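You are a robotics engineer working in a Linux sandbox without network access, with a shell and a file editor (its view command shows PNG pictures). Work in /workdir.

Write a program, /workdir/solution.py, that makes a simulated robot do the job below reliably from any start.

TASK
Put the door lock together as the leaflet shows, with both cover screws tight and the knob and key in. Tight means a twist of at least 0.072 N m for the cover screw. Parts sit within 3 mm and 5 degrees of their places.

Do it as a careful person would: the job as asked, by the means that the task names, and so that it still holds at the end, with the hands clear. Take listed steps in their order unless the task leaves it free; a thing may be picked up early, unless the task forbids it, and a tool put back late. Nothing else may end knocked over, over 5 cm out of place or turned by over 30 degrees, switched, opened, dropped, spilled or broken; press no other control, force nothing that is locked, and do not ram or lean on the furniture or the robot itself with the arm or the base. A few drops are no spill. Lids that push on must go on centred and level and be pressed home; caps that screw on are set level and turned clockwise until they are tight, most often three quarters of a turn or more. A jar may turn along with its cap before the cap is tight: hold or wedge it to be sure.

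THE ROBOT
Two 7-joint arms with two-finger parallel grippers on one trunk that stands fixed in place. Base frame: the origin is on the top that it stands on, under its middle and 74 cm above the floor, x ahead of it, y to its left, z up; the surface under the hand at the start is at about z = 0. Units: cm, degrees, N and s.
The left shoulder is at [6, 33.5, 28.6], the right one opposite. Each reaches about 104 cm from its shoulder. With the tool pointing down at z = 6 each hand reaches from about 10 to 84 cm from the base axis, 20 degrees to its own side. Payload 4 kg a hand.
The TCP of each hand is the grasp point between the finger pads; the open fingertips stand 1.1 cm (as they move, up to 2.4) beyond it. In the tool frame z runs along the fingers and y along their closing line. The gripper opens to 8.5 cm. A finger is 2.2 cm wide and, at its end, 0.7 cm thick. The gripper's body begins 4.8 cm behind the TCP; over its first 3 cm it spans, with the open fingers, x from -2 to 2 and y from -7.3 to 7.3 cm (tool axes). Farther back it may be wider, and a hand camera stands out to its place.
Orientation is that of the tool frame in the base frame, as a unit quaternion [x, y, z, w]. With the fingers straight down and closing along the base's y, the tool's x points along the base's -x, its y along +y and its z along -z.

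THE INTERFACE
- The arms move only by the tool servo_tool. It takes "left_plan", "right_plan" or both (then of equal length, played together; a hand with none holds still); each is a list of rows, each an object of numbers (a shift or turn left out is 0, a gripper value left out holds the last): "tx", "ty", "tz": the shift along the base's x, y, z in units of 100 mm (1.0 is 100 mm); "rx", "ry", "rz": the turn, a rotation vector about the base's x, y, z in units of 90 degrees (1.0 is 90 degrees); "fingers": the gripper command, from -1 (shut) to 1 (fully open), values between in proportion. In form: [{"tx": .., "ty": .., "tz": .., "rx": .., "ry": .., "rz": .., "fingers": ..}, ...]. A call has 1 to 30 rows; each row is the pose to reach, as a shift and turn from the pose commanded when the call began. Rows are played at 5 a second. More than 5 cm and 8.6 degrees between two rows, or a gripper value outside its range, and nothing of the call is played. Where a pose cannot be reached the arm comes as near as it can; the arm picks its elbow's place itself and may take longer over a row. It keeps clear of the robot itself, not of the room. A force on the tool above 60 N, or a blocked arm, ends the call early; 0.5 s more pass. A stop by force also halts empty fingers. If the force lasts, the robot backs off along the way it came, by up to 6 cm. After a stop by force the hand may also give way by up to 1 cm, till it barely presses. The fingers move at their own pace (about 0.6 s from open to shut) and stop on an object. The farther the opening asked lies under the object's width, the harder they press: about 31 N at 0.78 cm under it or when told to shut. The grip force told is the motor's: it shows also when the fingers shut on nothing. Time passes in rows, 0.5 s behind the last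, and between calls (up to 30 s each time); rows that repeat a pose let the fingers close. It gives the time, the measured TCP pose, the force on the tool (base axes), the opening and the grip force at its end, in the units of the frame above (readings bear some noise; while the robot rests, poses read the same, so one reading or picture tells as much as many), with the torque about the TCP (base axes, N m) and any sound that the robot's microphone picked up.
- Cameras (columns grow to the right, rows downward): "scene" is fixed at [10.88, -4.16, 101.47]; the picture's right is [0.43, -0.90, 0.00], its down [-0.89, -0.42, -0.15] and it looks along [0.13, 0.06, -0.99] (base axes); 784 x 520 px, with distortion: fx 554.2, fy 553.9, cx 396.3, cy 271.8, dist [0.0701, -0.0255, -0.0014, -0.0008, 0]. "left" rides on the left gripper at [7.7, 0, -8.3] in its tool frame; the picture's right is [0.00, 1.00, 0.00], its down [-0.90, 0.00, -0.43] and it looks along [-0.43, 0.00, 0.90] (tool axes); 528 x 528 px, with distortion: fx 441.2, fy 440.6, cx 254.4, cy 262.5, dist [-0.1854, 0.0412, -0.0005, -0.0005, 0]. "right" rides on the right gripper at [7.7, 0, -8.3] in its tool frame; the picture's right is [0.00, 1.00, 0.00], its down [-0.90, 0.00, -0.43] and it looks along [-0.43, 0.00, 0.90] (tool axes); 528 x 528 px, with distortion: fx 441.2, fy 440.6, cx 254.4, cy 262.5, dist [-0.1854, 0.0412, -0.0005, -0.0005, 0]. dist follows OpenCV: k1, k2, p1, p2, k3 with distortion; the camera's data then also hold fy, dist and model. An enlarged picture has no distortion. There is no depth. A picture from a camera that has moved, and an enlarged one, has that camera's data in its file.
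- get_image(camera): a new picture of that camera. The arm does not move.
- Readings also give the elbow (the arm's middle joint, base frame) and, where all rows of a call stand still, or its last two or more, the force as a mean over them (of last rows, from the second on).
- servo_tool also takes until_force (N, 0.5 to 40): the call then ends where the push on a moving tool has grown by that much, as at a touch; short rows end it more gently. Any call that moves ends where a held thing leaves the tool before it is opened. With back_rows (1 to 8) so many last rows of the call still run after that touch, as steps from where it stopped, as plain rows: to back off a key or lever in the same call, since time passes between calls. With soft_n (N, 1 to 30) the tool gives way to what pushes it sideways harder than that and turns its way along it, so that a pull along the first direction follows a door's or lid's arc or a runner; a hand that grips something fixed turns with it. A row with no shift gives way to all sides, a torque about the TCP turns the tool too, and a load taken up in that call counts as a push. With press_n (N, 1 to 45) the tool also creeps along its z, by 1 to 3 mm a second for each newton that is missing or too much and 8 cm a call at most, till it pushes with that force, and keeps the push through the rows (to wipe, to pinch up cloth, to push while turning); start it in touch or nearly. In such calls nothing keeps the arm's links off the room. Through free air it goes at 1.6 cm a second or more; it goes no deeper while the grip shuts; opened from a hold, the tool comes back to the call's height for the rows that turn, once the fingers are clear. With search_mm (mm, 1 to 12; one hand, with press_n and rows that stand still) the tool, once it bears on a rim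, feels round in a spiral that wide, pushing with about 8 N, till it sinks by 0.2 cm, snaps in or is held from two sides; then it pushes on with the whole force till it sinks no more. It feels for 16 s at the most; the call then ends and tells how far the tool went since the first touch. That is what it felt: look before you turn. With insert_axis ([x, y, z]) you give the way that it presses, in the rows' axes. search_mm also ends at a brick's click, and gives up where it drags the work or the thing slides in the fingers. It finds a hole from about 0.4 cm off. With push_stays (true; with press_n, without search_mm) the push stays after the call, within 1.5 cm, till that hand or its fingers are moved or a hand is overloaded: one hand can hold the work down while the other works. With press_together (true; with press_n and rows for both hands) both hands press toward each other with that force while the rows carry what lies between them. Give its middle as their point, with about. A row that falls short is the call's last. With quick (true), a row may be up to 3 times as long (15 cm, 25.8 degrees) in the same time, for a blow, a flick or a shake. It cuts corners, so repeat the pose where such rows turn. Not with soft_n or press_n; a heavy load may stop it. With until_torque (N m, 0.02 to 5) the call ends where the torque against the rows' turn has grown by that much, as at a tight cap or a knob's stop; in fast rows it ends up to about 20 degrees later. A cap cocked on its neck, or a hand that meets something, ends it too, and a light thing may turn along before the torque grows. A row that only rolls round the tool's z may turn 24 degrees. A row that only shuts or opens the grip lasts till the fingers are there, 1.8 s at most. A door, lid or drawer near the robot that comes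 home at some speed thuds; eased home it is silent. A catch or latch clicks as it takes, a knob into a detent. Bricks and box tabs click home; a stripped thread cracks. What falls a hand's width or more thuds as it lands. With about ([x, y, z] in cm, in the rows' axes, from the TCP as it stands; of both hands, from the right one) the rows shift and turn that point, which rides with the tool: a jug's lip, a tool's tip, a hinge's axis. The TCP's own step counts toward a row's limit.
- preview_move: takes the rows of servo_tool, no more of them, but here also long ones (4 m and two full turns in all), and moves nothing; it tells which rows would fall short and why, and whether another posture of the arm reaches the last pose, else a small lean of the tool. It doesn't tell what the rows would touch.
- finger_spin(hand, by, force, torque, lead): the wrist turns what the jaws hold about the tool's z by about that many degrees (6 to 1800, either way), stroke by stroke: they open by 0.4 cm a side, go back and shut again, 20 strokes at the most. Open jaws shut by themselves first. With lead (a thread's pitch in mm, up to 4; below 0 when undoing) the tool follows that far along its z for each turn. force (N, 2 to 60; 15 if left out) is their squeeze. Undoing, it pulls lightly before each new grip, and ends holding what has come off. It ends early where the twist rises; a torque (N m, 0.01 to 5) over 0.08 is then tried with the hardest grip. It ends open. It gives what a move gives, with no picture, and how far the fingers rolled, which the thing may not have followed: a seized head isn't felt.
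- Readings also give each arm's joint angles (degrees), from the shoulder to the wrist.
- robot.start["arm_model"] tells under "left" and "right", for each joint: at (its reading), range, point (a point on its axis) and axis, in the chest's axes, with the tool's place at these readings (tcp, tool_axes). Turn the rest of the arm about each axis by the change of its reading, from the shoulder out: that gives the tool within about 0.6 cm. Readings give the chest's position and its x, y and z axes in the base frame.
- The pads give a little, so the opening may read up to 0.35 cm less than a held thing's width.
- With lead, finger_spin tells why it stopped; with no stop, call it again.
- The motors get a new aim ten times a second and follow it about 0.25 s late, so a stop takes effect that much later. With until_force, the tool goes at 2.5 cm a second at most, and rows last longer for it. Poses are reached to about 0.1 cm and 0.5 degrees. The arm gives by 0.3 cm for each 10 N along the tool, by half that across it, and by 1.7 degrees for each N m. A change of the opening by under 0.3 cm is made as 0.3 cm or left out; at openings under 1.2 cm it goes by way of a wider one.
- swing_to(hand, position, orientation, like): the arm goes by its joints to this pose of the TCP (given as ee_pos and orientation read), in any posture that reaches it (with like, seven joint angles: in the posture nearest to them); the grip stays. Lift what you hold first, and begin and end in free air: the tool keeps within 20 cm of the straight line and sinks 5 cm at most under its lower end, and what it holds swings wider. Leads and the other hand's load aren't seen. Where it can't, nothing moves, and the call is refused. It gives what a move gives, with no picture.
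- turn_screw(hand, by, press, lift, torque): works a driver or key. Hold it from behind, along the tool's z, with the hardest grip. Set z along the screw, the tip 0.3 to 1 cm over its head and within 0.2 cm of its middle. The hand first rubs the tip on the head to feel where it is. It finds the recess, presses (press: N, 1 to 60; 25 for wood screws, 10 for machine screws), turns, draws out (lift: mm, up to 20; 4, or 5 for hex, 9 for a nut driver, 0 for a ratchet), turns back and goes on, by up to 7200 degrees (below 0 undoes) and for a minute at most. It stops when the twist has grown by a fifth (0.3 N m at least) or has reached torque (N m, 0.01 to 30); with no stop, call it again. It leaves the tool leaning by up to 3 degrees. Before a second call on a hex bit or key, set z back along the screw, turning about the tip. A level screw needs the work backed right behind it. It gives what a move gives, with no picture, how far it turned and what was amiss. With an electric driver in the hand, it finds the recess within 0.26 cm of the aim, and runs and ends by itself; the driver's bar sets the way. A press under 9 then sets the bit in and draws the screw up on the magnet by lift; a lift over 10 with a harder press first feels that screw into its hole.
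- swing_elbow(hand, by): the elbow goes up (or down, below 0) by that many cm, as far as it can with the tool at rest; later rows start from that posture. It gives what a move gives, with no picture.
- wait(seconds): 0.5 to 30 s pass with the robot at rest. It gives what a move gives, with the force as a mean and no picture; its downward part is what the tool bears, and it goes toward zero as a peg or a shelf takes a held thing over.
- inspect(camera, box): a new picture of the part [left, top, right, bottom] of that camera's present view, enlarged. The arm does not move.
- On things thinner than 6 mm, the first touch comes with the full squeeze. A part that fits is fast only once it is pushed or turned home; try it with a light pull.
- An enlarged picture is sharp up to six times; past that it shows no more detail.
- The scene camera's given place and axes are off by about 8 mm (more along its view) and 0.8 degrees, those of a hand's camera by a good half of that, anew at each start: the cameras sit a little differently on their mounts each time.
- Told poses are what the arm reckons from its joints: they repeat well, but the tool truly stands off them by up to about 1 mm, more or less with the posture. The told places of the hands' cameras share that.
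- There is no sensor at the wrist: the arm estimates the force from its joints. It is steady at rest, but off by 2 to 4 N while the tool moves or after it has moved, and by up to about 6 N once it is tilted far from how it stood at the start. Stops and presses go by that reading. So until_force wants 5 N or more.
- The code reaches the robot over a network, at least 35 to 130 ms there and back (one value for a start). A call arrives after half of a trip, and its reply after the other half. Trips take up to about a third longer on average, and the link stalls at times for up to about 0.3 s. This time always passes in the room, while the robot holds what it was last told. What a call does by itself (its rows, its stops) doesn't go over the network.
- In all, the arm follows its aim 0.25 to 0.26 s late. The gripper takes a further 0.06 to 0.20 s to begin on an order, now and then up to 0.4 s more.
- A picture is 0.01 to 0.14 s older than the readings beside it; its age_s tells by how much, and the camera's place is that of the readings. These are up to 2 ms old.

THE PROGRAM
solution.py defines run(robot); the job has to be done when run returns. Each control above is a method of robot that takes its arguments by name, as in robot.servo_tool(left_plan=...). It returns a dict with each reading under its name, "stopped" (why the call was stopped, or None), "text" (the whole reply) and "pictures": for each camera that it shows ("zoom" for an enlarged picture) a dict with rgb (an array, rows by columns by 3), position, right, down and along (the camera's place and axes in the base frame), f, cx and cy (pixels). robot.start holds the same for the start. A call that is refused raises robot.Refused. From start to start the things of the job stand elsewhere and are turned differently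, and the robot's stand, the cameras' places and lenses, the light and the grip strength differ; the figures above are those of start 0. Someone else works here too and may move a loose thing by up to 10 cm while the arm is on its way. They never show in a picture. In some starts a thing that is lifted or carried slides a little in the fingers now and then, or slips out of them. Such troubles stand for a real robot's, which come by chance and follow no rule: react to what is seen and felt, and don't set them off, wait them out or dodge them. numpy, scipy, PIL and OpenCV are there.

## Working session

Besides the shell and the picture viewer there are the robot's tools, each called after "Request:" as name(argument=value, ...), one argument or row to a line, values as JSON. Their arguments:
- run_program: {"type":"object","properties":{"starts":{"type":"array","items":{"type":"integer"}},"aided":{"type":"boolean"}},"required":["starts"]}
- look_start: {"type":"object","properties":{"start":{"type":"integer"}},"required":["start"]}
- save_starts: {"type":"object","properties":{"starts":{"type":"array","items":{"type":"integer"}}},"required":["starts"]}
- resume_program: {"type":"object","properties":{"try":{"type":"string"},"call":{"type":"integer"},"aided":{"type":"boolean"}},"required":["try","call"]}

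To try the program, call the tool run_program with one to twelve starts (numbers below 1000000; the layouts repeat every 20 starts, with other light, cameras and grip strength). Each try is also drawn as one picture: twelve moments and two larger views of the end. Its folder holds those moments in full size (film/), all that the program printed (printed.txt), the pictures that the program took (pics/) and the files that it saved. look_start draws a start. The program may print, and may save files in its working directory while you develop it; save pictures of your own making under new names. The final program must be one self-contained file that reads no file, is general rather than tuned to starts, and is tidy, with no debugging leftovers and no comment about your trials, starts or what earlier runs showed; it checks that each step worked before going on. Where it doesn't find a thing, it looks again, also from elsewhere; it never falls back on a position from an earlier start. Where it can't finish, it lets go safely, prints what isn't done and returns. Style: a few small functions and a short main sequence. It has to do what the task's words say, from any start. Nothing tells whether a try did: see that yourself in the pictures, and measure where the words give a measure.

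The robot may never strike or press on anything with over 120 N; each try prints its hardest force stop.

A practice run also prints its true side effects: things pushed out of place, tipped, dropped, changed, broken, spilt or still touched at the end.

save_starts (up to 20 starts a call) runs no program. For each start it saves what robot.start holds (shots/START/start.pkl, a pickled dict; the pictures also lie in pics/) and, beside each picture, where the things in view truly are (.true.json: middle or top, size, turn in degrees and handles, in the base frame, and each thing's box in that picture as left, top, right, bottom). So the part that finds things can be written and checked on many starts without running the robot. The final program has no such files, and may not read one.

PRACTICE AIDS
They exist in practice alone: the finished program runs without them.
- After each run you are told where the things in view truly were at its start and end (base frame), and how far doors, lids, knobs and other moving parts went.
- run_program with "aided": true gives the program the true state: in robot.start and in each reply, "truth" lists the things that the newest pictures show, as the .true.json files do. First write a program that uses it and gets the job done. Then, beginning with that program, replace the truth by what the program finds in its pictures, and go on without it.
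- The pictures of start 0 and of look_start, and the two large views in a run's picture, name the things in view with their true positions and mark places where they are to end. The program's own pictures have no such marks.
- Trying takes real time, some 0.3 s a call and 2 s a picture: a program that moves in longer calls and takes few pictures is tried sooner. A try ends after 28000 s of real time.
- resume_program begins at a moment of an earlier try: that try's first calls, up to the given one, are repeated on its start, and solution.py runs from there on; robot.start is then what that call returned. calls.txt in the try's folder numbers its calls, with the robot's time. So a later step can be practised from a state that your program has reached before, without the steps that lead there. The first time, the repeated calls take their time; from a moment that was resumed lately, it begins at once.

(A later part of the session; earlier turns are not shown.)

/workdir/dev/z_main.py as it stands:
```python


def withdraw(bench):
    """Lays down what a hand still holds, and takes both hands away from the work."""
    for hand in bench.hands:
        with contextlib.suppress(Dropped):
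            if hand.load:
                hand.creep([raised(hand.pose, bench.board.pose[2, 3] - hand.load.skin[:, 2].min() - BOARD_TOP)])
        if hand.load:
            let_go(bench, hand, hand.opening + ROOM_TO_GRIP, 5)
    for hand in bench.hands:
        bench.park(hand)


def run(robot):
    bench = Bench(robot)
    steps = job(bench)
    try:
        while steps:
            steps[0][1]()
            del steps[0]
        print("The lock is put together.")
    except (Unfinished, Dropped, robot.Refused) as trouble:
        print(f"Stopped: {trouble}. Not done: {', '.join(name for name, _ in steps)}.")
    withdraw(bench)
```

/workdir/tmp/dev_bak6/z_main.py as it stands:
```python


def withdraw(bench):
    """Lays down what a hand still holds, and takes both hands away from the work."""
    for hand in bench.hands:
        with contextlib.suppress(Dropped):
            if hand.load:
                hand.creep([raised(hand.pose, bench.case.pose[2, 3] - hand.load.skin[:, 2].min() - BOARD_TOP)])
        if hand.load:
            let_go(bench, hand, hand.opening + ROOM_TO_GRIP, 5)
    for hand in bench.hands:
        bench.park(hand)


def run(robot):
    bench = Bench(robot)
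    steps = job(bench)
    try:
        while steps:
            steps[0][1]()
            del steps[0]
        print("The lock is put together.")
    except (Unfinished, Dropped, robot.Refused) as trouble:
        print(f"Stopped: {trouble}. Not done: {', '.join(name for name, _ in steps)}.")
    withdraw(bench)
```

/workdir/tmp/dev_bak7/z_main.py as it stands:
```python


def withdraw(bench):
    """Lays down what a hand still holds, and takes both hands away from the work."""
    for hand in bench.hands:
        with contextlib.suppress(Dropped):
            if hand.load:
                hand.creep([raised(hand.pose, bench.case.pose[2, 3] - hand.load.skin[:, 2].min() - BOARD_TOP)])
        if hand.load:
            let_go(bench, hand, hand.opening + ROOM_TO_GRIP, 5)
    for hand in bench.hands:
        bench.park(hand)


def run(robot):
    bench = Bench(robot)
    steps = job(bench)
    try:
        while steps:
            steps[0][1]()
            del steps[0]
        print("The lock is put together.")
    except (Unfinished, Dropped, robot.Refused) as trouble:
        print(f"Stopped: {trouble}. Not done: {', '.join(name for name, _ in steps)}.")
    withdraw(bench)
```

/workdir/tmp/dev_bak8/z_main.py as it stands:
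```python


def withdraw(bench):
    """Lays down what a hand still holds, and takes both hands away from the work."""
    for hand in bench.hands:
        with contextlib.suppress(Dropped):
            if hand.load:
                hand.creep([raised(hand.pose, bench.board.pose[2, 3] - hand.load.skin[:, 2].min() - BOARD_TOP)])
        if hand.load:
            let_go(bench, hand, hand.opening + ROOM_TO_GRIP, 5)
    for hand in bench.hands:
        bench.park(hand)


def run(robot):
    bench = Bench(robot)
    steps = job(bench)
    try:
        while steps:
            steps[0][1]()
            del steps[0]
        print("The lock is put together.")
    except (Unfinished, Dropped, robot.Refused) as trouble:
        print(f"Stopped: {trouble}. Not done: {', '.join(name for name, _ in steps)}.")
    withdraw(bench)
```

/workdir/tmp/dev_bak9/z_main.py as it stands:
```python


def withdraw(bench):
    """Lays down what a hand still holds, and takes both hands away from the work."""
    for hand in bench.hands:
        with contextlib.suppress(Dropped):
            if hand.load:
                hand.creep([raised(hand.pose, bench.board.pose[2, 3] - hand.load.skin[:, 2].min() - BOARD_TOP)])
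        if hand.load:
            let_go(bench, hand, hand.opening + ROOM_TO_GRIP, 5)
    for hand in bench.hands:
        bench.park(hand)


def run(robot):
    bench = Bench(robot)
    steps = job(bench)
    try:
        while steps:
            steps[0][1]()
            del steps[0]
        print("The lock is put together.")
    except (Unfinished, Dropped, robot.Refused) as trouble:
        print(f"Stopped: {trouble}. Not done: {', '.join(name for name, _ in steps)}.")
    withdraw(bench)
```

```bash
cd /workdir; ls; ls dev; wc -l dev/*.py; cat build.sh
```

```text
__pycache__
build.sh
call.txt
dev
drops.txt
last.txt
mont.py
part.txt
pics
pk.py
rect.py
resume.txt
runs
seed.txt
shots
sm.py
solution.py
start0
tmp
vf.py
a_geom.py
b_vision.py
c_shapes.py
cal1.py
cal2.py
d_arm.py
debug.py
devlib.py
dimfit.py
dims.py
e_parts.py
ed.py
exp1.py
exp10.py
exp11.py
exp12.py
exp13.py
exp14.py
exp15.py
exp16.py
exp17.py
exp2.py
exp3.py
exp4.py
exp5.py
exp6.py
exp7.py
exp8.py
exp9.py
f_bench.py
fb.py
fit1.py
fit2.py
fit3.py
fit4.py
g_finding.py
h_handling.py
i_moves.py
j_steps.py
k1.py
lib0.py
ov1.py
t1.py
t10.py
t11.py
t12.py
t13.py
t14.py
t15.py
t16.py
t17.py
t18.py
t19.py
t2.py
t20.py
t21.py
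t22.py
t23.py
t24.py
t25.py
t26.py
t27.py
t28.py
t29.py
t3.py
t30.py
t31.py
t32.py
t33.py
t34.py
t35.py
t36.py
t37.py
t38.py
t39.py
t4.py
t40.py
t41.py
t42.py
t43.py
t44.py
t45.py
t46.py
t47.py
t48.py
t49.py
t5.py
t50.py
t51.py
t52.py
t53.py
t54.py
t55.py
t56.py
t57.py
t58.py
t59.py
t6.py
t60.py
t61.py
t62.py
t63.py
t64.py
t65.py
t66.py
t67.py
t68.py
t69.py
t7.py
t70.py
t71.py
t72.py
t73.py
t8.py
t9.py
z_main.py
   205 dev/a_geom.py
   258 dev/b_vision.py
   192 dev/c_shapes.py
    17 dev/cal1.py
    31 dev/cal2.py
   191 dev/d_arm.py
   102 dev/debug.py
    89 dev/devlib.py
    28 dev/dimfit.py
    50 dev/dims.py
   176 dev/e_parts.py
     4 dev/ed.py
    23 dev/exp1.py
    19 dev/exp10.py
    12 dev/exp11.py
    31 dev/exp12.py
    17 dev/exp13.py
    26 dev/exp14.py
    13 dev/exp15.py
     8 dev/exp16.py
    12 dev/exp17.py
    22 dev/exp2.py
    38 dev/exp3.py
    18 dev/exp4.py
    27 dev/exp5.py
    15 dev/exp6.py
    20 dev/exp7.py
    21 dev/exp8.py
    18 dev/exp9.py
   121 dev/f_bench.py
    11 dev/fb.py
    30 dev/fit1.py
    22 dev/fit2.py
    29 dev/fit3.py
    13 dev/fit4.py
   272 dev/g_finding.py
   150 dev/h_handling.py
   207 dev/i_moves.py
   184 dev/j_steps.py
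    15 dev/k1.py
    42 dev/lib0.py
    17 dev/ov1.py
    10 dev/t1.py
    25 dev/t10.py
    25 dev/t11.py
     6 dev/t12.py
    17 dev/t13.py
    16 dev/t14.py
    18 dev/t15.py
    10 dev/t16.py
     8 dev/t17.py
    20 dev/t18.py
     9 dev/t19.py
    25 dev/t2.py
     9 dev/t20.py
    29 dev/t21.py
    29 dev/t22.py
    13 dev/t23.py
    18 dev/t24.py
    10 dev/t25.py
    15 dev/t26.py
     7 dev/t27.py
     4 dev/t28.py
     4 dev/t29.py
    34 dev/t3.py
     6 dev/t30.py
    15 dev/t31.py
     8 dev/t32.py
    31 dev/t33.py
    16 dev/t34.py
    19 dev/t35.py
    29 dev/t36.py
    44 dev/t37.py
    18 dev/t38.py
    36 dev/t39.py
    16 dev/t4.py
    20 dev/t40.py
    22 dev/t41.py
    36 dev/t42.py
    23 dev/t43.py
     6 dev/t44.py
    12 dev/t45.py
    19 dev/t46.py
    13 dev/t47.py
    19 dev/t48.py
     5 dev/t49.py
    49 dev/t5.py
    11 dev/t50.py
    11 dev/t51.py
    28 dev/t52.py
    22 dev/t53.py
    15 dev/t54.py
    20 dev/t55.py
    15 dev/t56.py
    13 dev/t57.py
    29 dev/t58.py
     9 dev/t59.py
    12 dev/t6.py
    19 dev/t60.py
    25 dev/t61.py
    27 dev/t62.py
    11 dev/t63.py
    21 dev/t64.py
    22 dev/t65.py
    25 dev/t66.py
    16 dev/t67.py
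    12 dev/t68.py
    30 dev/t69.py
    12 dev/t7.py
    12 dev/t70.py
    10 dev/t71.py
    11 dev/t72.py
    22 dev/t73.py
    28 dev/t8.py
    16 dev/t9.py
    25 dev/z_main.py
  4148 total
#!/bin/bash
# ./build.sh [files in dev to append]  (default: the final sequence)
cd /workdir/dev
if [ $# -eq 0 ]; then cat [a-y]_*.py z_main.py > ../solution.py; else cat [a-y]_*.py "$@" > ../solution.py; fi
python3 -m py_compile ../solution.py && wc -l ../solution.py
```

```bash
cd /workdir; cat dev/e_parts.py dev/f_bench.py
```

```text
# ---------------------------------------------------------------- the things on the table

class Thing:
    """Something on the table. Its pose, where known, is kept relative to its holder: the board, the case or a hand."""

    def __init__(self, name, shape):
        self.name, self.shape = name, shape
        self.holder, self.frame = None, None
        self.fringe = -0.08

    @property
    def pose(self):
        return self.frame if self.holder is None or self.frame is None else self.holder.pose @ self.frame

    @pose.setter
    def pose(self, frame):
        self.frame = frame if self.holder is None or frame is None else inv(self.holder.pose) @ frame

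    def hand_to(self, holder):
        frame, self.holder = self.pose, holder
        self.pose = frame

    @property
    def middle(self):
        return carry(self.pose, self.shape.middle)

    @property
    def skin(self):
        return carry(self.pose, self.shape.skin)


def on_its_side(frame):
    return tilt_of(frame) > 50


@dataclasses.dataclass
class Hold:
    """A way to grip a part. The pads go to the pinch point, where it is width wide, with their tips depth below it;
    inset moves that point across the pads. The yaws count from the part's x axis, and the hand tilts with the part;
    or they count from another axis, which has to lie level, and the hand stays plumb. roll is how far the part lies
    turned over about its x axis. For a low hold the fingertips feel for the ground. A rough hold serves only to move
    the part to a better place."""
    pinch: tuple
    width: float
    depth: float
    yaws: tuple = (90, 270)
    leans: tuple = (0, 10, -10, 20, -20, 30, -30)
    axis: int = 0
    roll: float = 0.0
    least_tilt: float = 0.0
    inset: float = 0.0
    low: bool = False
    rough: int = 0

    def suits(self, frame):
        lies_right = (not on_its_side(frame @ pose(roll=-self.roll)), abs(frame[2, 1]) < 0.2, on_its_side(frame))
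        return lies_right[self.axis] and tilt_of(frame) >= self.least_tilt

    def fits(self, opening):
        less, more = (1.9, 1.0) if self.rough else (0.6, 0.3)
        return max(0.12, self.width - less) < opening < self.width + more

    def headings(self, frame):
        return heading(frame[:, self.axis]) + np.array(self.yaws)

    def tool(self, frame, yaw, lean):
        """The tool's pose on the part lying at frame, at the possible yaw nearest to the given one."""
        yaw = min(self.headings(frame), key=lambda other: abs(wrap(other - yaw)))
        base = (pose(carry(frame, self.pinch), yaw) if self.axis
                else frame @ pose(self.pinch, roll=-self.roll) @ pose(yaw=yaw - heading(frame[:, 0])))
        sin, cos = np.sin(np.radians(abs(lean))), np.cos(np.radians(lean))
        from_corner = min(1.1, self.depth / (sin + cos if self.low and lean else max(2.5 * sin, 0.01))) + self.inset
        from_tip = (self.depth - from_corner * sin) / cos
        return (base @ pose(pitch=lean) @ DOWN
                @ shift(np.copysign(1, lean) * (1.1 - from_corner), 0, from_tip - fingertip(self.width)))


class Part(Thing):
    """A thing to be handled. It looks the same after a turn by period. seat is its place in the case and home its
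    holder on the board; rests are the ways it may lie on the board, the usual one first. It is let go
    drop above its seat, comes there through the offsets in way_in, and may be off by play (level, in height)."""

    def __init__(self, name, shape, seat, holds, period=360, home=None, rests=(np.eye(4),), drop=0.0, way_in=(),
                 play=(0.25, 0.3)):
        super().__init__(name, shape)
        self.seat, self.holds, self.period, self.home, self.rests = seat, holds, period, home, list(rests)
        self.drop, self.way_in, self.play = drop, way_in, play
        self.tiny, self.flat = shape.radius < 1.3, np.ptp(shape.skin[:, 2]) < shape.radius
        self.hides_lock = self.flat and shape.radius > 8
        self.fringe = self.fringe if self.flat else 0.35
        self.missed, self.looked_at = [], []

    def goals(self):
        """The poses (case frame) in which it may be let go over its seat."""
        return [self.seat @ pose((0, 0, self.drop), turn) for turn in range(0, 360, self.period)]

    def holds_up_to(self, roughest):
        return [hold for hold in self.holds if hold.rough <= roughest]

    def nearest_rest(self, frame):
        return min(self.rests, key=lambda rest: tipped(rest, frame))

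    def turn_between(self, frame, other):
        """About the angle between two poses of it, but for a turn that does not show."""
        return np.degrees(norm((frame - other)[:3, 0 if self.period == 360 else 2:3].T).max())

    def has_left(self, frame):
        """Whether it lies so far from this pose that a grip planned there may not suit it."""
        return norm(carry(self.pose - frame, self.shape.middle)) > 1.2 or self.turn_between(self.pose, frame) > 20

    def turns(self, frame, cell, span=360):
        """Level turns, close enough together for a search in cells of this size."""
        span = min(span, 360 if on_its_side(frame) else self.period)
        radius = norm(((self.shape.skin - self.shape.middle) @ frame[:3, :3].T)[:, :2]).max()
        return np.linspace(-span / 2, span / 2, 1 + 2 * int(np.ceil(np.radians(span) * radius / (4 * cell))))


def lock_parts():
    """The parts in the leaflet's order, and the driver."""
    all_round, along = range(0, 360, 20), (0, 180)
    corner_on = [turn + off for turn in range(45, 360, 90) for off in (0, -20, 20)]
    on_side = functools.partial(Hold, yaws=along, axis=2)
    lengthwise = functools.partial(on_side, (0, 0, 1.1), 2.2, 0.33, leans=(0, 12, -12, 24, -24, 33, -33), low=True)
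    by_the_ends = [Hold((0, 1.65, 0.15), 5.1, depth, leans=[0], axis=1, least_tilt=tilt, inset=off, rough=True)
                   for depth, tilt in ((0.45, 0), (0.05, 15), (-0.1, 15), (-0.25, 45)) for off in (0, -0.6, 0.6)]
    parts = [Part("dead bolt", bolt_shape(), shift(*PIVOT, FLOOR),
                  [Hold((0, 8.95, 1.24), 2.58, 0.44),
                   *(Hold((0, y, 0.15), 1.98, 0.14, leans=[0], low=True, rough=True) for y in (4.9, 0.8)),
                   Hold((0, 0, 0.15), 1.98, 0.14, leans=(15, -15, 25, -25, 35, -35), low=True, rough=3),
                   *(Hold((0, y, 0.84), 2.58, depth, along, axis=1, least_tilt=60, rough=True)
                     for y, depth in ((6.8, 0.6), (8.95, 0))),
                   Hold((0, 8.95, 0.44), 2.58, 0.44, roll=180, rough=True),
                   Hold((0, 7.4, 1.9), 2.58, 0.6, roll=-90, rough=True)],
                  rests=[np.eye(4), pose((0, 0, 1.68), pitch=180), pose((0, 0, 1.29), pitch=90),
                         pose((0, 0, 1.29), pitch=-90), pose((0, 0, 9.2), roll=-90)])]
    parts += [Part(f"lever {n}", lever_shape(), shift(*PIVOT, FLOOR + 0.17 + 0.3 * n),
                   [Hold((0, 2.3, 0.15), 2.2, 0.42), Hold((0, 2.3, 0.15), 2.2, 0.14, leans=[0], low=True),
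                    Hold((0, 1.65, 0.15), 5.1, 0.14, along, leans=[0], low=True, rough=True), *by_the_ends,
                    *(Hold((0, y, 0.15), 2.2, 0.14, leans=[0], low=True, rough=2) for y in (0.8, 4))],
                   home=shift(x, 31.05, 0.8), drop=0.4) for n, x in enumerate((4.4, -1.8, -8), 1)]
    parts += [Part("follower", follower_shape(), shift(*HUB, 0.05),
                   [Hold((0, 0, 1.7), 1.8, 0.5, all_round), on_side((0, 0, 1.65), 1.8, 0.6, rough=True)],
                   rests=[np.eye(4), *(pose((0, 0, 0.93), pitch=90) @ pose(yaw=roll) for roll in (-26, 90, 206))]),
              Part("latch", latch_shape(), shift(HUB[0], -1.96, FLOOR),
                   [Hold((0, 3.65, 0.62), 0.68, 0.35), Hold((0, 0.8, 0.7), 3.72, 0.35, rough=True),
                    Hold((0, 8.8, 1.2), 1.7, 0.6, rough=True)],
                   way_in=[(0.15, -0.8, 1.5), (0.05, -0.1, 1.5), (0, 0, 1.4)]),
              Part("cover", cover_shape(), shift(z=RIM),
                   [Hold((*HUB, 0.85), 2.58, 0.45, (heading(HUB) + 90, heading(HUB) + 270))],
                   home=shift(-6, -19.5, 1.2))]
    parts += [Part(f"screw {n}", screw_shape(), shift(*hole, 1.2),
                   [on_side((0, 0, 2.06), 0.9, 0.44, low=True),
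                    on_side((0, 0, 1.96), 1.2, 0.43, yaws=(25, 155, 205, 335), low=True, rough=True),
                    lengthwise(yaws=(70, 90, 110, 250, 270, 290), rough=True),
                    lengthwise(yaws=(40, 55, 125, 140, 220, 235, 305, 320), rough=2),
                    on_side((0, 0, 0.5), 0.5, 0.25, yaws=(0, 25, 155, 180, 205, 335), leans=(0, 20, -20, 33, -33),
                            low=True, rough=3),
                    *(lengthwise(yaws=all_round, leans=leans, inset=inset, rough=3 + round(inset * 2))
                      for leans, inset in (([0], 0.7), ([10, -10], 1.3), ([22, -22], 0.7), ([20, -20], 1.15)))],
                   period=20, rests=[pose((0, 0, 0.21), pitch=82.7)], drop=0.85, play=(0.5, 0.9))
              for n, hole in enumerate(SCREW_HOLES, 1)]
    parts += [Part("knob", knob_shape(), shift(*HUB, 0.45),
                   [Hold((0, 0, 6), 4.8, 1.4, corner_on, leans=(-10, -20, -30, 0)),
                    on_side((0, 0, 6), 4.8, 1.3)], period=90,
                   home=shift(13.5, -4.5, 0.3),
                   rests=[np.eye(4), *(pose((0, 0, 0.47), pitch=72) @ pose(yaw=roll) for roll in range(0, 90, 15))]),
              Part("key", key_shape(), shift(*KEYHOLE, 0.05),
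                   [Hold((0, 0, 6.05), 0.42, 1.0, along), on_side((0, 0, 6.05), 2.52, 0.2, low=True)],
                   home=shift(13.7, 4, 0.2), rests=[pose((0, 0, 0.6), roll=side * 94) for side in (1, -1)]),
              Part("driver", driver_shape(), DRIVER_HOME,
                   [Hold((0, 0, 20.2), 4.2, 1.7, [180], leans=[0]), on_side((0, 0, 18), 4.2, 1.2),
                    *(on_side((0, 0, z), 4.2, 0.8, rough=True) for z in (15, 19))], home=DRIVER_HOME,
                   rests=[np.eye(4), *(pose((0, 0, 2.1), pitch=90) @ pose(yaw=roll) for roll in (0, 90, 270))])]
    return {part.name: part for part in parts}


# ---------------------------------------------------------------- the workbench

FAR_ENOUGH = 2.0


class Unfinished(Exception):
    """A step of the job could not be done."""


class Bench:
    """The two hands and what is known of the things on the table."""

    def __init__(self, robot):
        self.hands = [Hand(robot, "left"), Hand(robot, "right")]
        self.parts = lock_parts()
        self.case, self.board = Thing("case", case_shape()), Thing("board", board_shape())
        self.leaflet, stand = Thing("leaflet", leaflet_shape()), Thing("stand", stand_shape())
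        stand.pose = np.eye(4)
        self.things = [self.case, self.board, self.leaflet, stand, *self.parts.values()]
        self.landmark = self.case

    def lay_out(self, case_pose):
        """Notes where the case lies, and with it the board and the holders on it."""
        self.board.pose = case_pose
        for thing in (self.case, self.leaflet):
            thing.holder, thing.frame = self.board, np.eye(4)
        for part in self.parts.values():
            part.holder, part.frame = self.board, part.home

    def places_of(self, part):
        """The poses of the part in its seat and in its holder, if it has one."""
        return [thing.pose @ place for thing, place in ((self.case, part.seat), (self.board, part.home))
                if place is not None]

    def known(self):
        return [thing for thing in self.things if thing.frame is not None]

    def clearance(self, shape, frame, ignore=()):
        """How near a shape at this pose comes to the things."""
        gap, middle = FAR_ENOUGH, carry(frame, shape.middle)
        for thing in self.known():
            if thing not in ignore and norm(thing.middle - middle) < thing.shape.radius + shape.radius + gap:
                between = inv(thing.pose) @ frame
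                gap = min(thing.shape.distance(carry(between, shape.skin), gap),
                          shape.distance(carry(inv(between), thing.shape.skin), gap))
        return gap

    def settle(self, part, frame, below=None, way=(0, 0, 1), size=0.7):
        """How far the part has to go from this pose along the way for its core, of this size, to lie on top of the
        things below it."""
        middle, low, high = carry(frame, part.shape.middle), -4.0, 4.0
        core = middle + (carry(frame, part.shape.skin) - middle) * (size, size, 1)
        below = below or [self.case, self.board, *(other for other in self.parts.values() if other.flat)]
        screens = [(thing.shape, thing.pose, -0.01) for thing in below if thing.frame is not None]
        while high - low > 0.03:
            height = (low + high) / 2
            free = in_sight(core + height * np.array(way), middle + (0, 0, 500), screens, part.shape)
            low, high = (low, height) if len(free) == len(core) else (height, high)
        return high

    def rested(self, part, frame):
        """The nearest pose in which the part rests: on the board, the table or other things, or in its places."""
        def nearby(place):
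            turned = pose(yaw=yaw_and_lean(frame @ inv(place) @ DOWN)[0]) @ place
            return shift(*carry(frame - turned, part.shape.middle)[:2]) @ turned

        poses = [nearby(place) for place in self.places_of(part) if norm((place - frame)[:2, 3]) < 1.5]
        for lying in (nearby(self.board.pose @ rest) for rest in part.rests):
            poses += [raised(lying, height) for height in (0, -BOARD_TOP, self.settle(part, lying, size=0.3))]
        return min(poses, key=lambda other: norm(carry(other - frame, part.shape.skin)).max())

    def route(self, hand, end):
        """The poses up, across and down to the end, no higher than what stands in the way asks for."""
        start, load = hand.pose, hand.load
        movers = [(gripper_shape(round(hand.opening, 1)), np.eye(4))] + ([(load.shape, load.frame)] if load else [])
        for height in np.arange(min(start[2, 3], end[2, 3]), 50, 1.0):
            up, over = (raised(tool, max(0, height - tool[2, 3])) for tool in (start, end))
            across = [up] + hand.way(up, over)
            if all(self.clearance(shape, tool @ frame, [load]) > 1.2 for tool in across for shape, frame in movers):
                break
        return hand.way(start, up) + across + [over] + hand.way(over, end)

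    def travel(self, hand, target, opening=None):
        """Takes a hand to the target and tells whether it got there. Where the arm cannot follow the direct way, or
        has far to go with an empty hand, it goes by its joints, high up."""
        if max(hand.strains([target])) > 1.4:
            return False
        far = not hand.load and np.abs(hand.read("joint angles") - hand.posture(target)).max() > 40
        if far or not hand.can_follow(route := self.route(hand, target)):
            hand.swing_above(target)
            if not hand.can_follow(route := self.route(hand, target)):
                return False
        return hand.play(route, opening)

    def bring(self, hand, target):
        """Takes a hand with its load to the target."""
        if not (self.travel(hand, target) or self.travel(hand, target)):
            raise Unfinished(f"the arm cannot bring the {hand.load.name} to its place")

    def park(self, hand):
        """Takes a hand to its own side of the table."""
        rest = pose((26, 64 * hand.sign, HIGH), 170 * hand.sign) @ DOWN
        if not hand.is_at(rest):
            self.travel(hand, rest)

    def work_with(self, hand):
        """Parks the other hand. Each arm reckons the places on the table a little differently."""
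        self.park(self.hands[hand is self.hands[0]])
        if hand.board_pose is not None:
            self.board.pose, self.case.frame = hand.board_pose, raised(self.case.frame, -self.case.frame[2, 3])

    def screens(self, hand=None):
        """What may stand in the way of a camera: the things, and the fingers of the hand if one is given."""
        fingers = [(gripper_shape(round(hand.opening, 1), with_wrist=False), hand.pose, 0.03)] if hand else []
        return [(thing.shape, thing.pose, thing.fringe) for thing in self.known()] + fingers

    def look(self, hand, points=None, margin=0.5):
        """A view from the hand, enlarged around the points if there are any."""
        return View(hand.picture(points, margin), hand.mount, self.screens(hand))
```

```bash
cd /workdir; cat dev/j_steps.py dev/z_main.py
```

```text
# ---------------------------------------------------------------- the steps of the job

SCREW_LENGTH, DRIVEN_TIP = 2.2, 3.12


def places_around(bench, spot, turn=0):
    """Where to look from for a part last seen at this spot, with another order for each turn."""
    near = spot[:2] + np.roll([(0, 0), *circle(0, 0, 6, 3)], -turn, axis=0)
    return [*near[:3], bench.case.middle[:2], *np.roll(LOOKOUTS, -turn, axis=0)]


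def in_holder(bench, part):
    """The part's pose in its holder, in the case's frame."""
    return inv(bench.case.pose) @ bench.board.pose @ part.home


def put_away(bench, part):
    seat, part.seat = part.seat, in_holder(bench, part)
    fit(bench, part)
    part.seat = seat
    part.hand_to(bench.board)


def clear_around(bench, part):
    """Puts the knob in its holder if it stands close to the part, and tells whether it did."""
    knob = bench.parts["knob"]
    if (part is knob or knob.frame is None or norm(knob.middle - part.middle) > 12
            or any(norm((place - knob.pose)[:3, 3]) < 1 for place in bench.places_of(knob))):
        return False
    put_away(bench, knob)
    return True


def take(bench, part):
    """Finds the part and picks it up; returns the move that it is picked up for."""
    lookouts = LOOKOUTS
    for attempt in range(10):
        if part.frame is None:
            look_for(bench, part, lookouts)
        lookouts = places_around(bench, part.middle, attempt)
        move = next_move(bench, part)
        if (not move or attempt > 2) and clear_around(bench, part):
            continue
        if not move:
            if part.name.startswith("lever") and (move := next_drag(bench, part)):
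                drag(bench, part, move)
            part.frame = None
            continue
        bench.work_with(move.hand)
        if part.hides_lock:
            bench.travel(move.hand, raised(bench.case.pose @ move.goal @ inv(part.pose) @ move.tool(part.pose), 2))
            register(bench, move.hand)
        if pick(bench, part, move):
            return move
    raise Unfinished(f"the {part.name} could not be picked up")


def find_fallen(bench, hand):
    """Finds the part that has left the hand: in its seat, if it fell there, or else wherever it lies."""
    part, seat = hand.load, bench.case.pose @ hand.load.seat
    spot, over_seat = part.middle, norm((part.pose - seat)[:2, 3]) < 2
    let_go(bench, hand, hand.hold.width + ROOM_TO_GRIP, 2)
    part.frame = None
    if over_seat:
        part.pose = look_closely(bench, hand, part, seat)
    if part.frame is None:
        look_for(bench, part, places_around(bench, spot))


def find_square(bench, hand):
    """Measures, over the bare board, how the square spindle of the held knob is turned."""
    knob, spindle = hand.load, spindle_shape()
    for x, y in ((0, 14), (-4, 20), (4, 12)):
        goal = best_goal(bench, hand, [pose((x, y, 4), yaw) for yaw in range(0, 360, 30)])
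        bench.bring(hand, tool_for(bench, hand, goal))
        measure(bench, hand)
        view = View(hand.picture(carry(knob.pose, spindle.skin), 0.6), hand.mount)
        found, share = best_fit(locate(spindle, view, [knob.pose], 0.6, range(turn, turn + 15, 3), LYING)
                                for turn in range(0, 90, 15))
        if share > 0.55:
            knob.pose = knob.pose @ pose(yaw=heading((inv(knob.pose) @ found)[:, 0]))
            return


def check_seat(bench, hand, part):
    """Looks where the part lies that has just been let go; if it is not clearly in its seat, looks again."""
    expected = inv(bench.case.pose) @ part.pose
    register(bench, hand)
    part.pose, share = examine(bench, hand, part, bench.case.pose @ expected, 0.5)
    if share < SEEN or not is_at(bench, part, part.seat):
        part.frame = None
        part.pose = look_closely(bench, hand, part, bench.case.pose @ expected)


def deliver(bench, move):
    """Brings the held part to its seat. If it does not go in, it is laid back, to be taken in another way."""
    hand, part = move.hand, move.hand.load
    origin, grip = inv(bench.case.pose) @ part.pose, hand.pose
    try:
        if part.name == "knob":
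            find_square(bench, hand)
        place(bench, hand, part.goals())
        check_seat(bench, hand, part)
    except Unfinished:
        part.missed.append((hand, move.hold, grip))
        set_down(bench, hand, origin)


def fit(bench, part):
    """Brings a part to its seat, by way of a new grip if need be, and sees that it lies there."""
    for _ in range(10):
        move = take(bench, part)
        try:
            if norm((move.goal - part.seat)[:2, 3]) > 1:
                set_down(bench, move.hand, move.goal)
            else:
                deliver(bench, move)
        except Dropped:
            find_fallen(bench, move.hand)
        if part.frame is not None and is_at(bench, part, part.seat):
            part.holder, part.frame = bench.case, part.seat
            return
    raise Unfinished(f"the {part.name} could not be fitted")


def tighten(bench, hand, screw):
    """Runs a screw down with the driver in the hand. Tells whether the clutch let go with the head on the cover."""
    head = best_goal(bench, hand, [screw.seat @ pose((0, 0, SCREW_LENGTH), yaw) for yaw in range(0, 360, 20)])
    for _ in range(4):
        line_up(bench, hand, head, 0, 0, 0.6)
        tight = hand.run_driver()
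        measure(bench, hand)
        down = (inv(bench.case.pose) @ hand.load.pose)[2, 3] < DRIVEN_TIP
        hand.move(raised(hand.pose, 2.5), step=1.0)
        if tight and down:
            return True
    return False


def drive_screws(bench):
    """Takes the driver, tightens both screws and puts it back. If it slips, it is stood in its block to start anew."""
    driver, loose = bench.parts["driver"], [bench.parts["screw 1"], bench.parts["screw 2"]]
    for attempt in range(4):
        hand = take(bench, driver).hand
        if attempt == 0:
            stood = inv(bench.board.pose) @ driver.pose
            driver.home = stood @ pose(yaw=-wrap(heading(stood[:, 0]), 90))
        try:
            while loose and tighten(bench, hand, loose[0]):
                del loose[0]
            place(bench, hand, [in_holder(bench, driver)])
            break
        except Dropped:
            find_fallen(bench, hand)
            if not is_at(bench, driver, in_holder(bench, driver)):
                put_away(bench, driver)
    if loose:
        raise Unfinished(f"{loose[0].name} is not tight")


def look_around(bench):
    find_case(bench)
    for hand in bench.hands:
        calibrate(bench, hand)
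    bench.parts["knob"].frame = None
    survey(bench)


def put_cover_on(bench):
    fit(bench, bench.parts["cover"])
    bench.landmark = bench.parts["cover"]


def job(bench):
    """The steps in the leaflet's order: what is to be done, and the function that does it."""
    def fitting(*names):
        return [(name, functools.partial(fit, bench, bench.parts[name])) for name in names]

    return [("finding the parts", functools.partial(look_around, bench)),
            *fitting("dead bolt", "lever 1", "lever 2", "lever 3", "follower", "latch"),
            ("cover", functools.partial(put_cover_on, bench)), *fitting("screw 1", "screw 2"),
            ("tightening", functools.partial(drive_screws, bench)), *fitting("knob", "key")]


def withdraw(bench):
    """Lays down what a hand still holds, and takes both hands away from the work."""
    for hand in bench.hands:
        with contextlib.suppress(Dropped):
            if hand.load:
                hand.creep([raised(hand.pose, bench.board.pose[2, 3] - hand.load.skin[:, 2].min() - BOARD_TOP)])
        if hand.load:
            let_go(bench, hand, hand.opening + ROOM_TO_GRIP, 5)
    for hand in bench.hands:
        bench.park(hand)


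def run(robot):
    bench = Bench(robot)
    steps = job(bench)
    try:
        while steps:
            steps[0][1]()
            del steps[0]
        print("The lock is put together.")
    except (Unfinished, Dropped, robot.Refused) as trouble:
        print(f"Stopped: {trouble}. Not done: {', '.join(name for name, _ in steps)}.")
    withdraw(bench)
```

```bash
cd /workdir; cat dev/g_finding.py
```

```text
# ---------------------------------------------------------------- finding things

LOOKOUTS = [(33, 8), (33, 33), (33, -8), (44, -20), (33, -33), (44, 20), (24, 20), (24, -20), (44, 44), (44, -44)]
SEARCH_RANGE = 24
CALIBRATION_VIEWS = [(-100, 30, 24), (-80, -15, 22), (0, 5, 26), (80, -15, 22), (100, 30, 21)]
LEVEL = (0.3, 0.3, 0.3, 1, 1, 2)
LOOSE = (0.3, 0.3, 0.5, 5, 5, 4)
AT_REST = (0.3, 0.3, 0.08, 0.1, 0.1, 4)
LYING = (0.3, 0.3, 0.005, 0.1, 0.1, 4)
DRIFT = (0.2, 0.2, 0.1, 0.05, 0.05, 0.4)
ON_PIN = (0.04, 0.04, 0.15, 0.1, 0.1, 1.5)
STANDING = (0.08, 0.08, 0.4, 2, 2, 0.1)
GLIMPSED, SEEN, CLEARLY_SEEN = 0.53, 0.62, 0.72


def go_above(bench, x, y):
    """Takes the nearer hand's camera high above this place and returns the hand."""
    hand = bench.hands[int(y < 0)]
    bench.work_with(hand)
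    bench.travel(hand, hand.aiming_at(np.array([x, y, 0]), HIGH + 11, 90 * hand.sign, 25.5))
    return hand


def find_case(bench):
    shape = bench.case.shape
    for x, y in LOOKOUTS:
        view = bench.look(go_above(bench, x, y))
        for _, guess in search(shape, view, pose((x, y, BOARD_TOP)), 22, range(0, 360, 3), 0.25, 2):
            found, share = locate(shape, view, [raised(guess, z) for z in (-0.8, 0, 0.8)], 1, [-1.5, 0, 1.5], LEVEL)
            if share > 0.6:
                return bench.lay_out(pose(found[:3, 3], heading(found[:, 0])))
    raise Unfinished("the lock case was not found")


def calibrate(bench, hand):
    """Finds how the camera sits on the hand, and where the case lies, from several views of the case."""
    bench.work_with(hand)
    case, corners, sights = bench.case, level(rectangle(-5, 5, -7, 7), 1.5), []
    for turn, pitch, distance in CALIBRATION_VIEWS:
        yaw = heading(case.middle - hand.shoulder) + 180 + hand.sign * turn
        hand.play(bench.route(hand, hand.aiming_at(case.middle, distance, yaw, pitch)))
        view = View(hand.picture(), hand.mount)
        found, share = locate(case.shape, view, [raised(case.pose, z) for z in np.linspace(-1.6, 1.6, 9)], 2.5,
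                              [-1, 0, 1], LEVEL)
        if share > 0.6:
            sights.append((view.told, carry(inv(view.camera) @ found, corners)))
    if len(sights) < 4:
        raise Unfinished("the case was not seen well enough")

    def misfit(values):
        lying = carry(case.pose @ pose(values[6:9], values[9]), corners)
        return np.ravel([carry(told @ motion(values[:6]), seen) - lying for told, seen in sights])

    values = least_squares(misfit, np.zeros(10)).x
    hand.mount = motion(values[:6])
    bench.board.pose = hand.board_pose = case.pose @ pose(values[6:9], values[9])


def register(bench, hand):
    """Measures anew where the lock lies for this hand in its present posture."""
    if norm((hand.pose - bench.case.pose)[:2, 3]) > 13:
        return
    landmark, view = bench.landmark, bench.look(hand)
    found, share = best_fit([refine(landmark.shape, view, landmark.pose, DRIFT, 0.12),
                             locate(landmark.shape, view, [landmark.pose], 0.5, [0], DRIFT)])
    if share > 0.55:
        bench.case.pose = found @ inv(landmark.pose) @ bench.case.pose


def fit_lying_screw(shape, view, guess):
    """The pose of a screw that lies about there, and how well its outline, colour and thread bear it out."""
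    (_, near), = search(shape, view, guess, 0.4, range(-6, 7, 3), 0.03)
    found, share = refine(shape, view, near, LYING, 0.08)
    return found, (share + colour_score(shape, view, found)) / 2 + 0.45 * share * thread_score(view, found) - 0.07


def recognise(bench, part, view, guess, slack, span):
    """Poses of the part within slack and a span of turns from the guess: each with how well the picture bears it
    out, and with a handicap if it is not a pose at rest."""
    def at_rest(frame):
        resting, ray = bench.rested(part, frame), view.camera[:3, 3] - carry(frame, part.shape.middle)
        along_ray = shift(*carry(resting - frame, part.shape.middle)[2] * ray[:2] / ray[2])
        found, share = refine(part.shape, view, along_ray @ resting, AT_REST)
        if part.shape.metal and on_its_side(found):
            share += 0.25 * (colour_score(part.shape, view, found) - 0.35)
        return found, share, 0

    if part.tiny and not on_its_side(guess):
        return [(*refine(part.shape, view, raised(guess, z), STANDING, 0.15), 0) for z in (0, 0.2, 0.4, 0.6)]
    turns = part.turns(guess, 0.08, span)
    if part.tiny:
        return [(*fit_lying_screw(part.shape, view, near), 0) for scoring in (colour_scores, edge_scores)
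                for _, near in search(part.shape, view, guess, slack, turns, 0.08, 2, scoring)]
    (_, near), = search(part.shape, view, guess, slack, turns, 0.08)
    leaning = refine(part.shape, view, near, LOOSE)
    if not part.flat:
        rolls = [inv(part.nearest_rest(near)) @ rest for rest in part.rests if on_its_side(rest) and on_its_side(near)]
        return [*(at_rest(near @ roll) for roll in rolls or [np.eye(4)]), (*leaning, 0.25)]
    resting = at_rest(near)
    if max(resting[1], leaning[1]) < CLEARLY_SEEN:
        leaning = rock(part.shape, view, leaning, LOOSE)
    return [resting, at_rest(leaning[0]), (*leaning, 0.1), (*refine(part.shape, view, guess, LOOSE), 0.12)]


def examine(bench, hand, part, guess, slack, enough=SEEN, height_doubt=0.19):
    """Takes a close look for the part within slack of the guess: its pose, or None, and how clearly it was seen."""
    view = bench.look(hand, carry(guess, part.shape.skin), slack)
    fits = recognise(bench, part, view, guess, slack, 16)
    share, others = max(share - handicap for _, share, handicap in fits), []
    if share < CLEARLY_SEEN or part.name == "follower":
        others += recognise(bench, part, view, guess, slack + 0.5, 360)
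    if share > 0.4 and is_wrong_side_up(part, view, best_fit(fits)[0]):
        for roll in (90, 180, 270):
            rolled = guess @ pose(part.shape.middle, pitch=roll) @ shift(*-part.shape.middle)
            others += recognise(bench, part, view, rolled, slack + 0.5, 30)
    fits += [(found, share, handicap + 0.05) for found, share, handicap in others]
    for found, share, _ in sorted(fits, key=lambda fit: fit[2] - fit[1]):
        found = on_its_pin(bench, part, view, found)
        if (share > enough and has_room(bench, part, found) and not is_a_twin(bench, part, found, height_doubt)
                and not is_edge_on(part, view, found) and not is_wrong_side_up(part, view, found)):
            return found, share
    return None, 0.0


def on_its_pin(bench, part, view, frame):
    """The levers lie alike, one on another. Of one that is seen on their pin, the pose at the height that fits best."""
    seat = bench.case.pose @ part.seat
    if not part.name.startswith("lever") or norm(carry(frame - seat, part.shape.skin)).max() > 0.6:
        return frame
    starts = [raised(seat, height) for height in (-0.3, 0, 0.3)]
    return best_fit(refine(part.shape, view, start, ON_PIN, 0.12, start) for start in starts)[0]


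def is_a_twin(bench, part, frame, height_doubt):
    """Whether what was seen at this pose is a known part that looks the same: it is not clearly above that part."""
    offs = [thing.middle - carry(frame, part.shape.middle) for thing in bench.known() if thing is not part]
    return any(norm(off[:2]) < 0.5 and off[2] > -height_doubt for off in offs)


def is_wrong_side_up(part, view, frame):
    """The bolt looks much the same from both sides but for its pin. Whether that speaks against this pose."""
    pin, over = pin_shape(), tilt_of(frame) > 130
    upright = frame @ part.rests[1] if over and part.name == "dead bolt" else frame
    if part.name != "dead bolt" or len(view.edges(pin, upright)[0]) < 20:
        return False
    _, share = refine(pin, view, upright, (0.1, 0.1, 0.02, 1, 1, 0.1), 0.15)
    return share > 0.3 if over else share < 0.15


def is_edge_on(part, view, frame):
    """Whether a flat part that leans like this would show too little of its face to be told from any straight edge."""
    eye = carry(inv(frame), view.camera[:3, 3]) - part.shape.middle
    return part.flat and abs(eye[2]) < 0.45 * norm(eye) and tipped(part.nearest_rest(frame), frame) > 6


def has_room(bench, part, frame):
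    """Whether the part could lie there: in its seat or holder, or else without being inside something."""
    if any(norm((place - frame)[:3, 3]) < 1 for place in bench.places_of(part)):
        return True
    doubtful = [part, bench.leaflet, bench.board, *(other for other in bench.parts.values() if other.tiny)]
    return (bench.clearance(part.shape, frame, doubtful) > (-0.2 if part.tiny else -0.4)
            and bench.settle(part, frame, [bench.board]) < 0.7)


def matches(bench, part, view, rest, reach):
    """The scores and poses of the best matches for a part that lies like this, within reach below the camera."""
    cell, found = min(0.2, 0.1 + 0.02 * part.shape.radius), []
    tall = np.ptp(carry(rest, part.shape.skin)[:, 2]) > 1.2 * part.shape.radius
    tiles = 3 if tall and reach > 12 else 1
    cues = [(colour_scores, 0.55)] * bool(part.shape.metal and on_its_side(rest)) + [(edge_scores, 0.15)]
    for tile in itertools.product((2 * np.arange(tiles) + 1 - tiles) * reach / tiles, repeat=2):
        offset = view.camera[:2, 3] + tile - carry(rest, part.shape.middle)[:2]
        for scoring, least in cues[:1 if part.tiny else 2]:
            fits = search(part.shape, view, shift(*offset, bench.board.pose[2, 3]) @ rest, reach / tiles,
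                          part.turns(rest, cell), cell, reach // 2 // tiles ** 2 + 1, scoring)
            found += [(score, frame) for score, frame in fits if score > least]
    return found


def ways_to_lie(part, astray):
    """The poses to try for a part, each with how far from the camera. A part that has gone astray may lie on any
    side, on top of other things or, if it is flat, against them."""
    sides = part.rests if part.period == 360 else part.rests[:2]
    rests = sides + [raised(rest, 2) for rest in sides] if astray else sides[:1]
    if part.name == "dead bolt":
        rests += [pose((0, 0, -1), roll=12), pose((0, 0, 1.2), roll=-15)]
    leaning = itertools.product((1, 3), range(-75, 76, 25), (-20, 0, 20)) if astray and part.flat else []
    return ([(rest, SEARCH_RANGE) for rest in rests]
            + [(pose((0, 0, z), 0, pitch, roll) @ shift(*-part.shape.middle), 10) for z, pitch, roll in leaning])


def candidates(bench, part, view, astray):
    """Likely poses of a part, the best first and one for each place, but for those looked at twice in vain."""
    eye, places = view.camera[:3, 3], []
    found = [fit for rest, reach in ways_to_lie(part, astray) for fit in matches(bench, part, view, rest, reach)]
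    yield from (home for home in bench.places_of(part)[1:] if norm(home[:2, 3] - eye[:2]) < SEARCH_RANGE)
    for _, frame in sorted(found, key=lambda fit: -fit[0]):
        ray = eye - carry(frame, part.shape.middle)
        height = bench.settle(part, frame, None if astray else [bench.board], ray / ray[2])
        frame = shift(*height * ray / ray[2]) @ frame
        skin = carry(frame, part.shape.skin)
        if (abs(height) < 1.3 and not is_edge_on(part, view, frame) and (astray or has_room(bench, part, frame))
                and all(norm(skin - other).max() > 0.3 for other in places)
                and sum(any(norm(skin - other).max() < 1 for other in tried) for tried in part.looked_at) < 2
                and len(in_sight(skin, eye, view.screens, part.shape)) > 0.4 * len(skin)):
            places.append(skin)
            yield frame


def sightings(bench, hand, part, picture, astray):
    """Examines the likely places of a part in the hand's picture: poses and how clearly it was seen, the best first."""
    seen, tried, view = [], [], View(picture, hand.mount, bench.screens(hand))
    view.ignore_known_edges()
    for guess in itertools.islice(candidates(bench, part, view, astray), 8 if astray or part.tiny else 4):
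        found, share = examine(bench, hand, part, guess, 0.8, height_doubt=1.0)
        if found is None:
            tried.append(carry(guess, part.shape.skin))
        else:
            seen.append((found, share))
            if share > (0.85 if astray and part.flat else CLEARLY_SEEN):
                break
    part.looked_at = [*part.looked_at[-4:], tried]
    return sorted(seen, key=lambda sighting: -sighting[1])


def survey(bench):
    """Looks over the table from one place after another till all parts are found, or no place is left."""
    for x, y in LOOKOUTS:
        if all(part.frame is not None for part in bench.parts.values()):
            return
        hand, unseen = go_above(bench, x, y), []
        picture = hand.picture()
        for part in sorted(bench.parts.values(), key=lambda part: part.tiny):
            if part.tiny and part.frame is not None and not has_room(bench, part, part.pose):
                part.frame = None
            if part.frame is None and not (part.tiny and any(other.tiny for other in unseen)):
                part.pose = next((found for found, _ in sightings(bench, hand, part, picture, astray=False)), None)
                unseen += [part] * (part.frame is None)


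def look_closely(bench, hand, part, guess):
    """Looks for a part at this pose from near by, from up to three sides: its pose, or None."""
    middle = carry(guess, part.shape.middle)
    views = [hand.aiming_at(middle, distance, heading(middle - hand.shoulder) + 180 + hand.sign * turn, 10)
             for distance in (21, 28, 36) for turn in (-90, 90, 0)]
    free = [tool for tool in views
            if max(hand.strains([tool])) < 1 and bench.clearance(gripper_shape(FULL_OPENING), tool) > 1.5]
    for tool in free[:3]:
        bench.travel(hand, tool, FULL_OPENING)
        register(bench, hand)
        found, _ = examine(bench, hand, part, guess, 1.0)
        if found is not None:
            return found
    return None


def look_for(bench, part, lookouts):
    """Finds a part that has gone astray, from one place after another. What is in doubt gets a close look, or two."""
    refuted, part.looked_at = [], []
    for x, y in lookouts:
        hand = go_above(bench, x, y)
        for found, share in sightings(bench, hand, part, hand.picture(), astray=True)[:3]:
            middle = carry(found, part.shape.middle)
            if sum(norm(middle - other) < 1 for other in refuted) < 2:
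                sure = share > CLEARLY_SEEN and not part.flat and part.name != "knob"
                part.pose = found if sure else look_closely(bench, hand, part, found)
                if part.frame is not None:
                    return
                refuted.append(middle)
    raise Unfinished(f"the {part.name} was not found")
```

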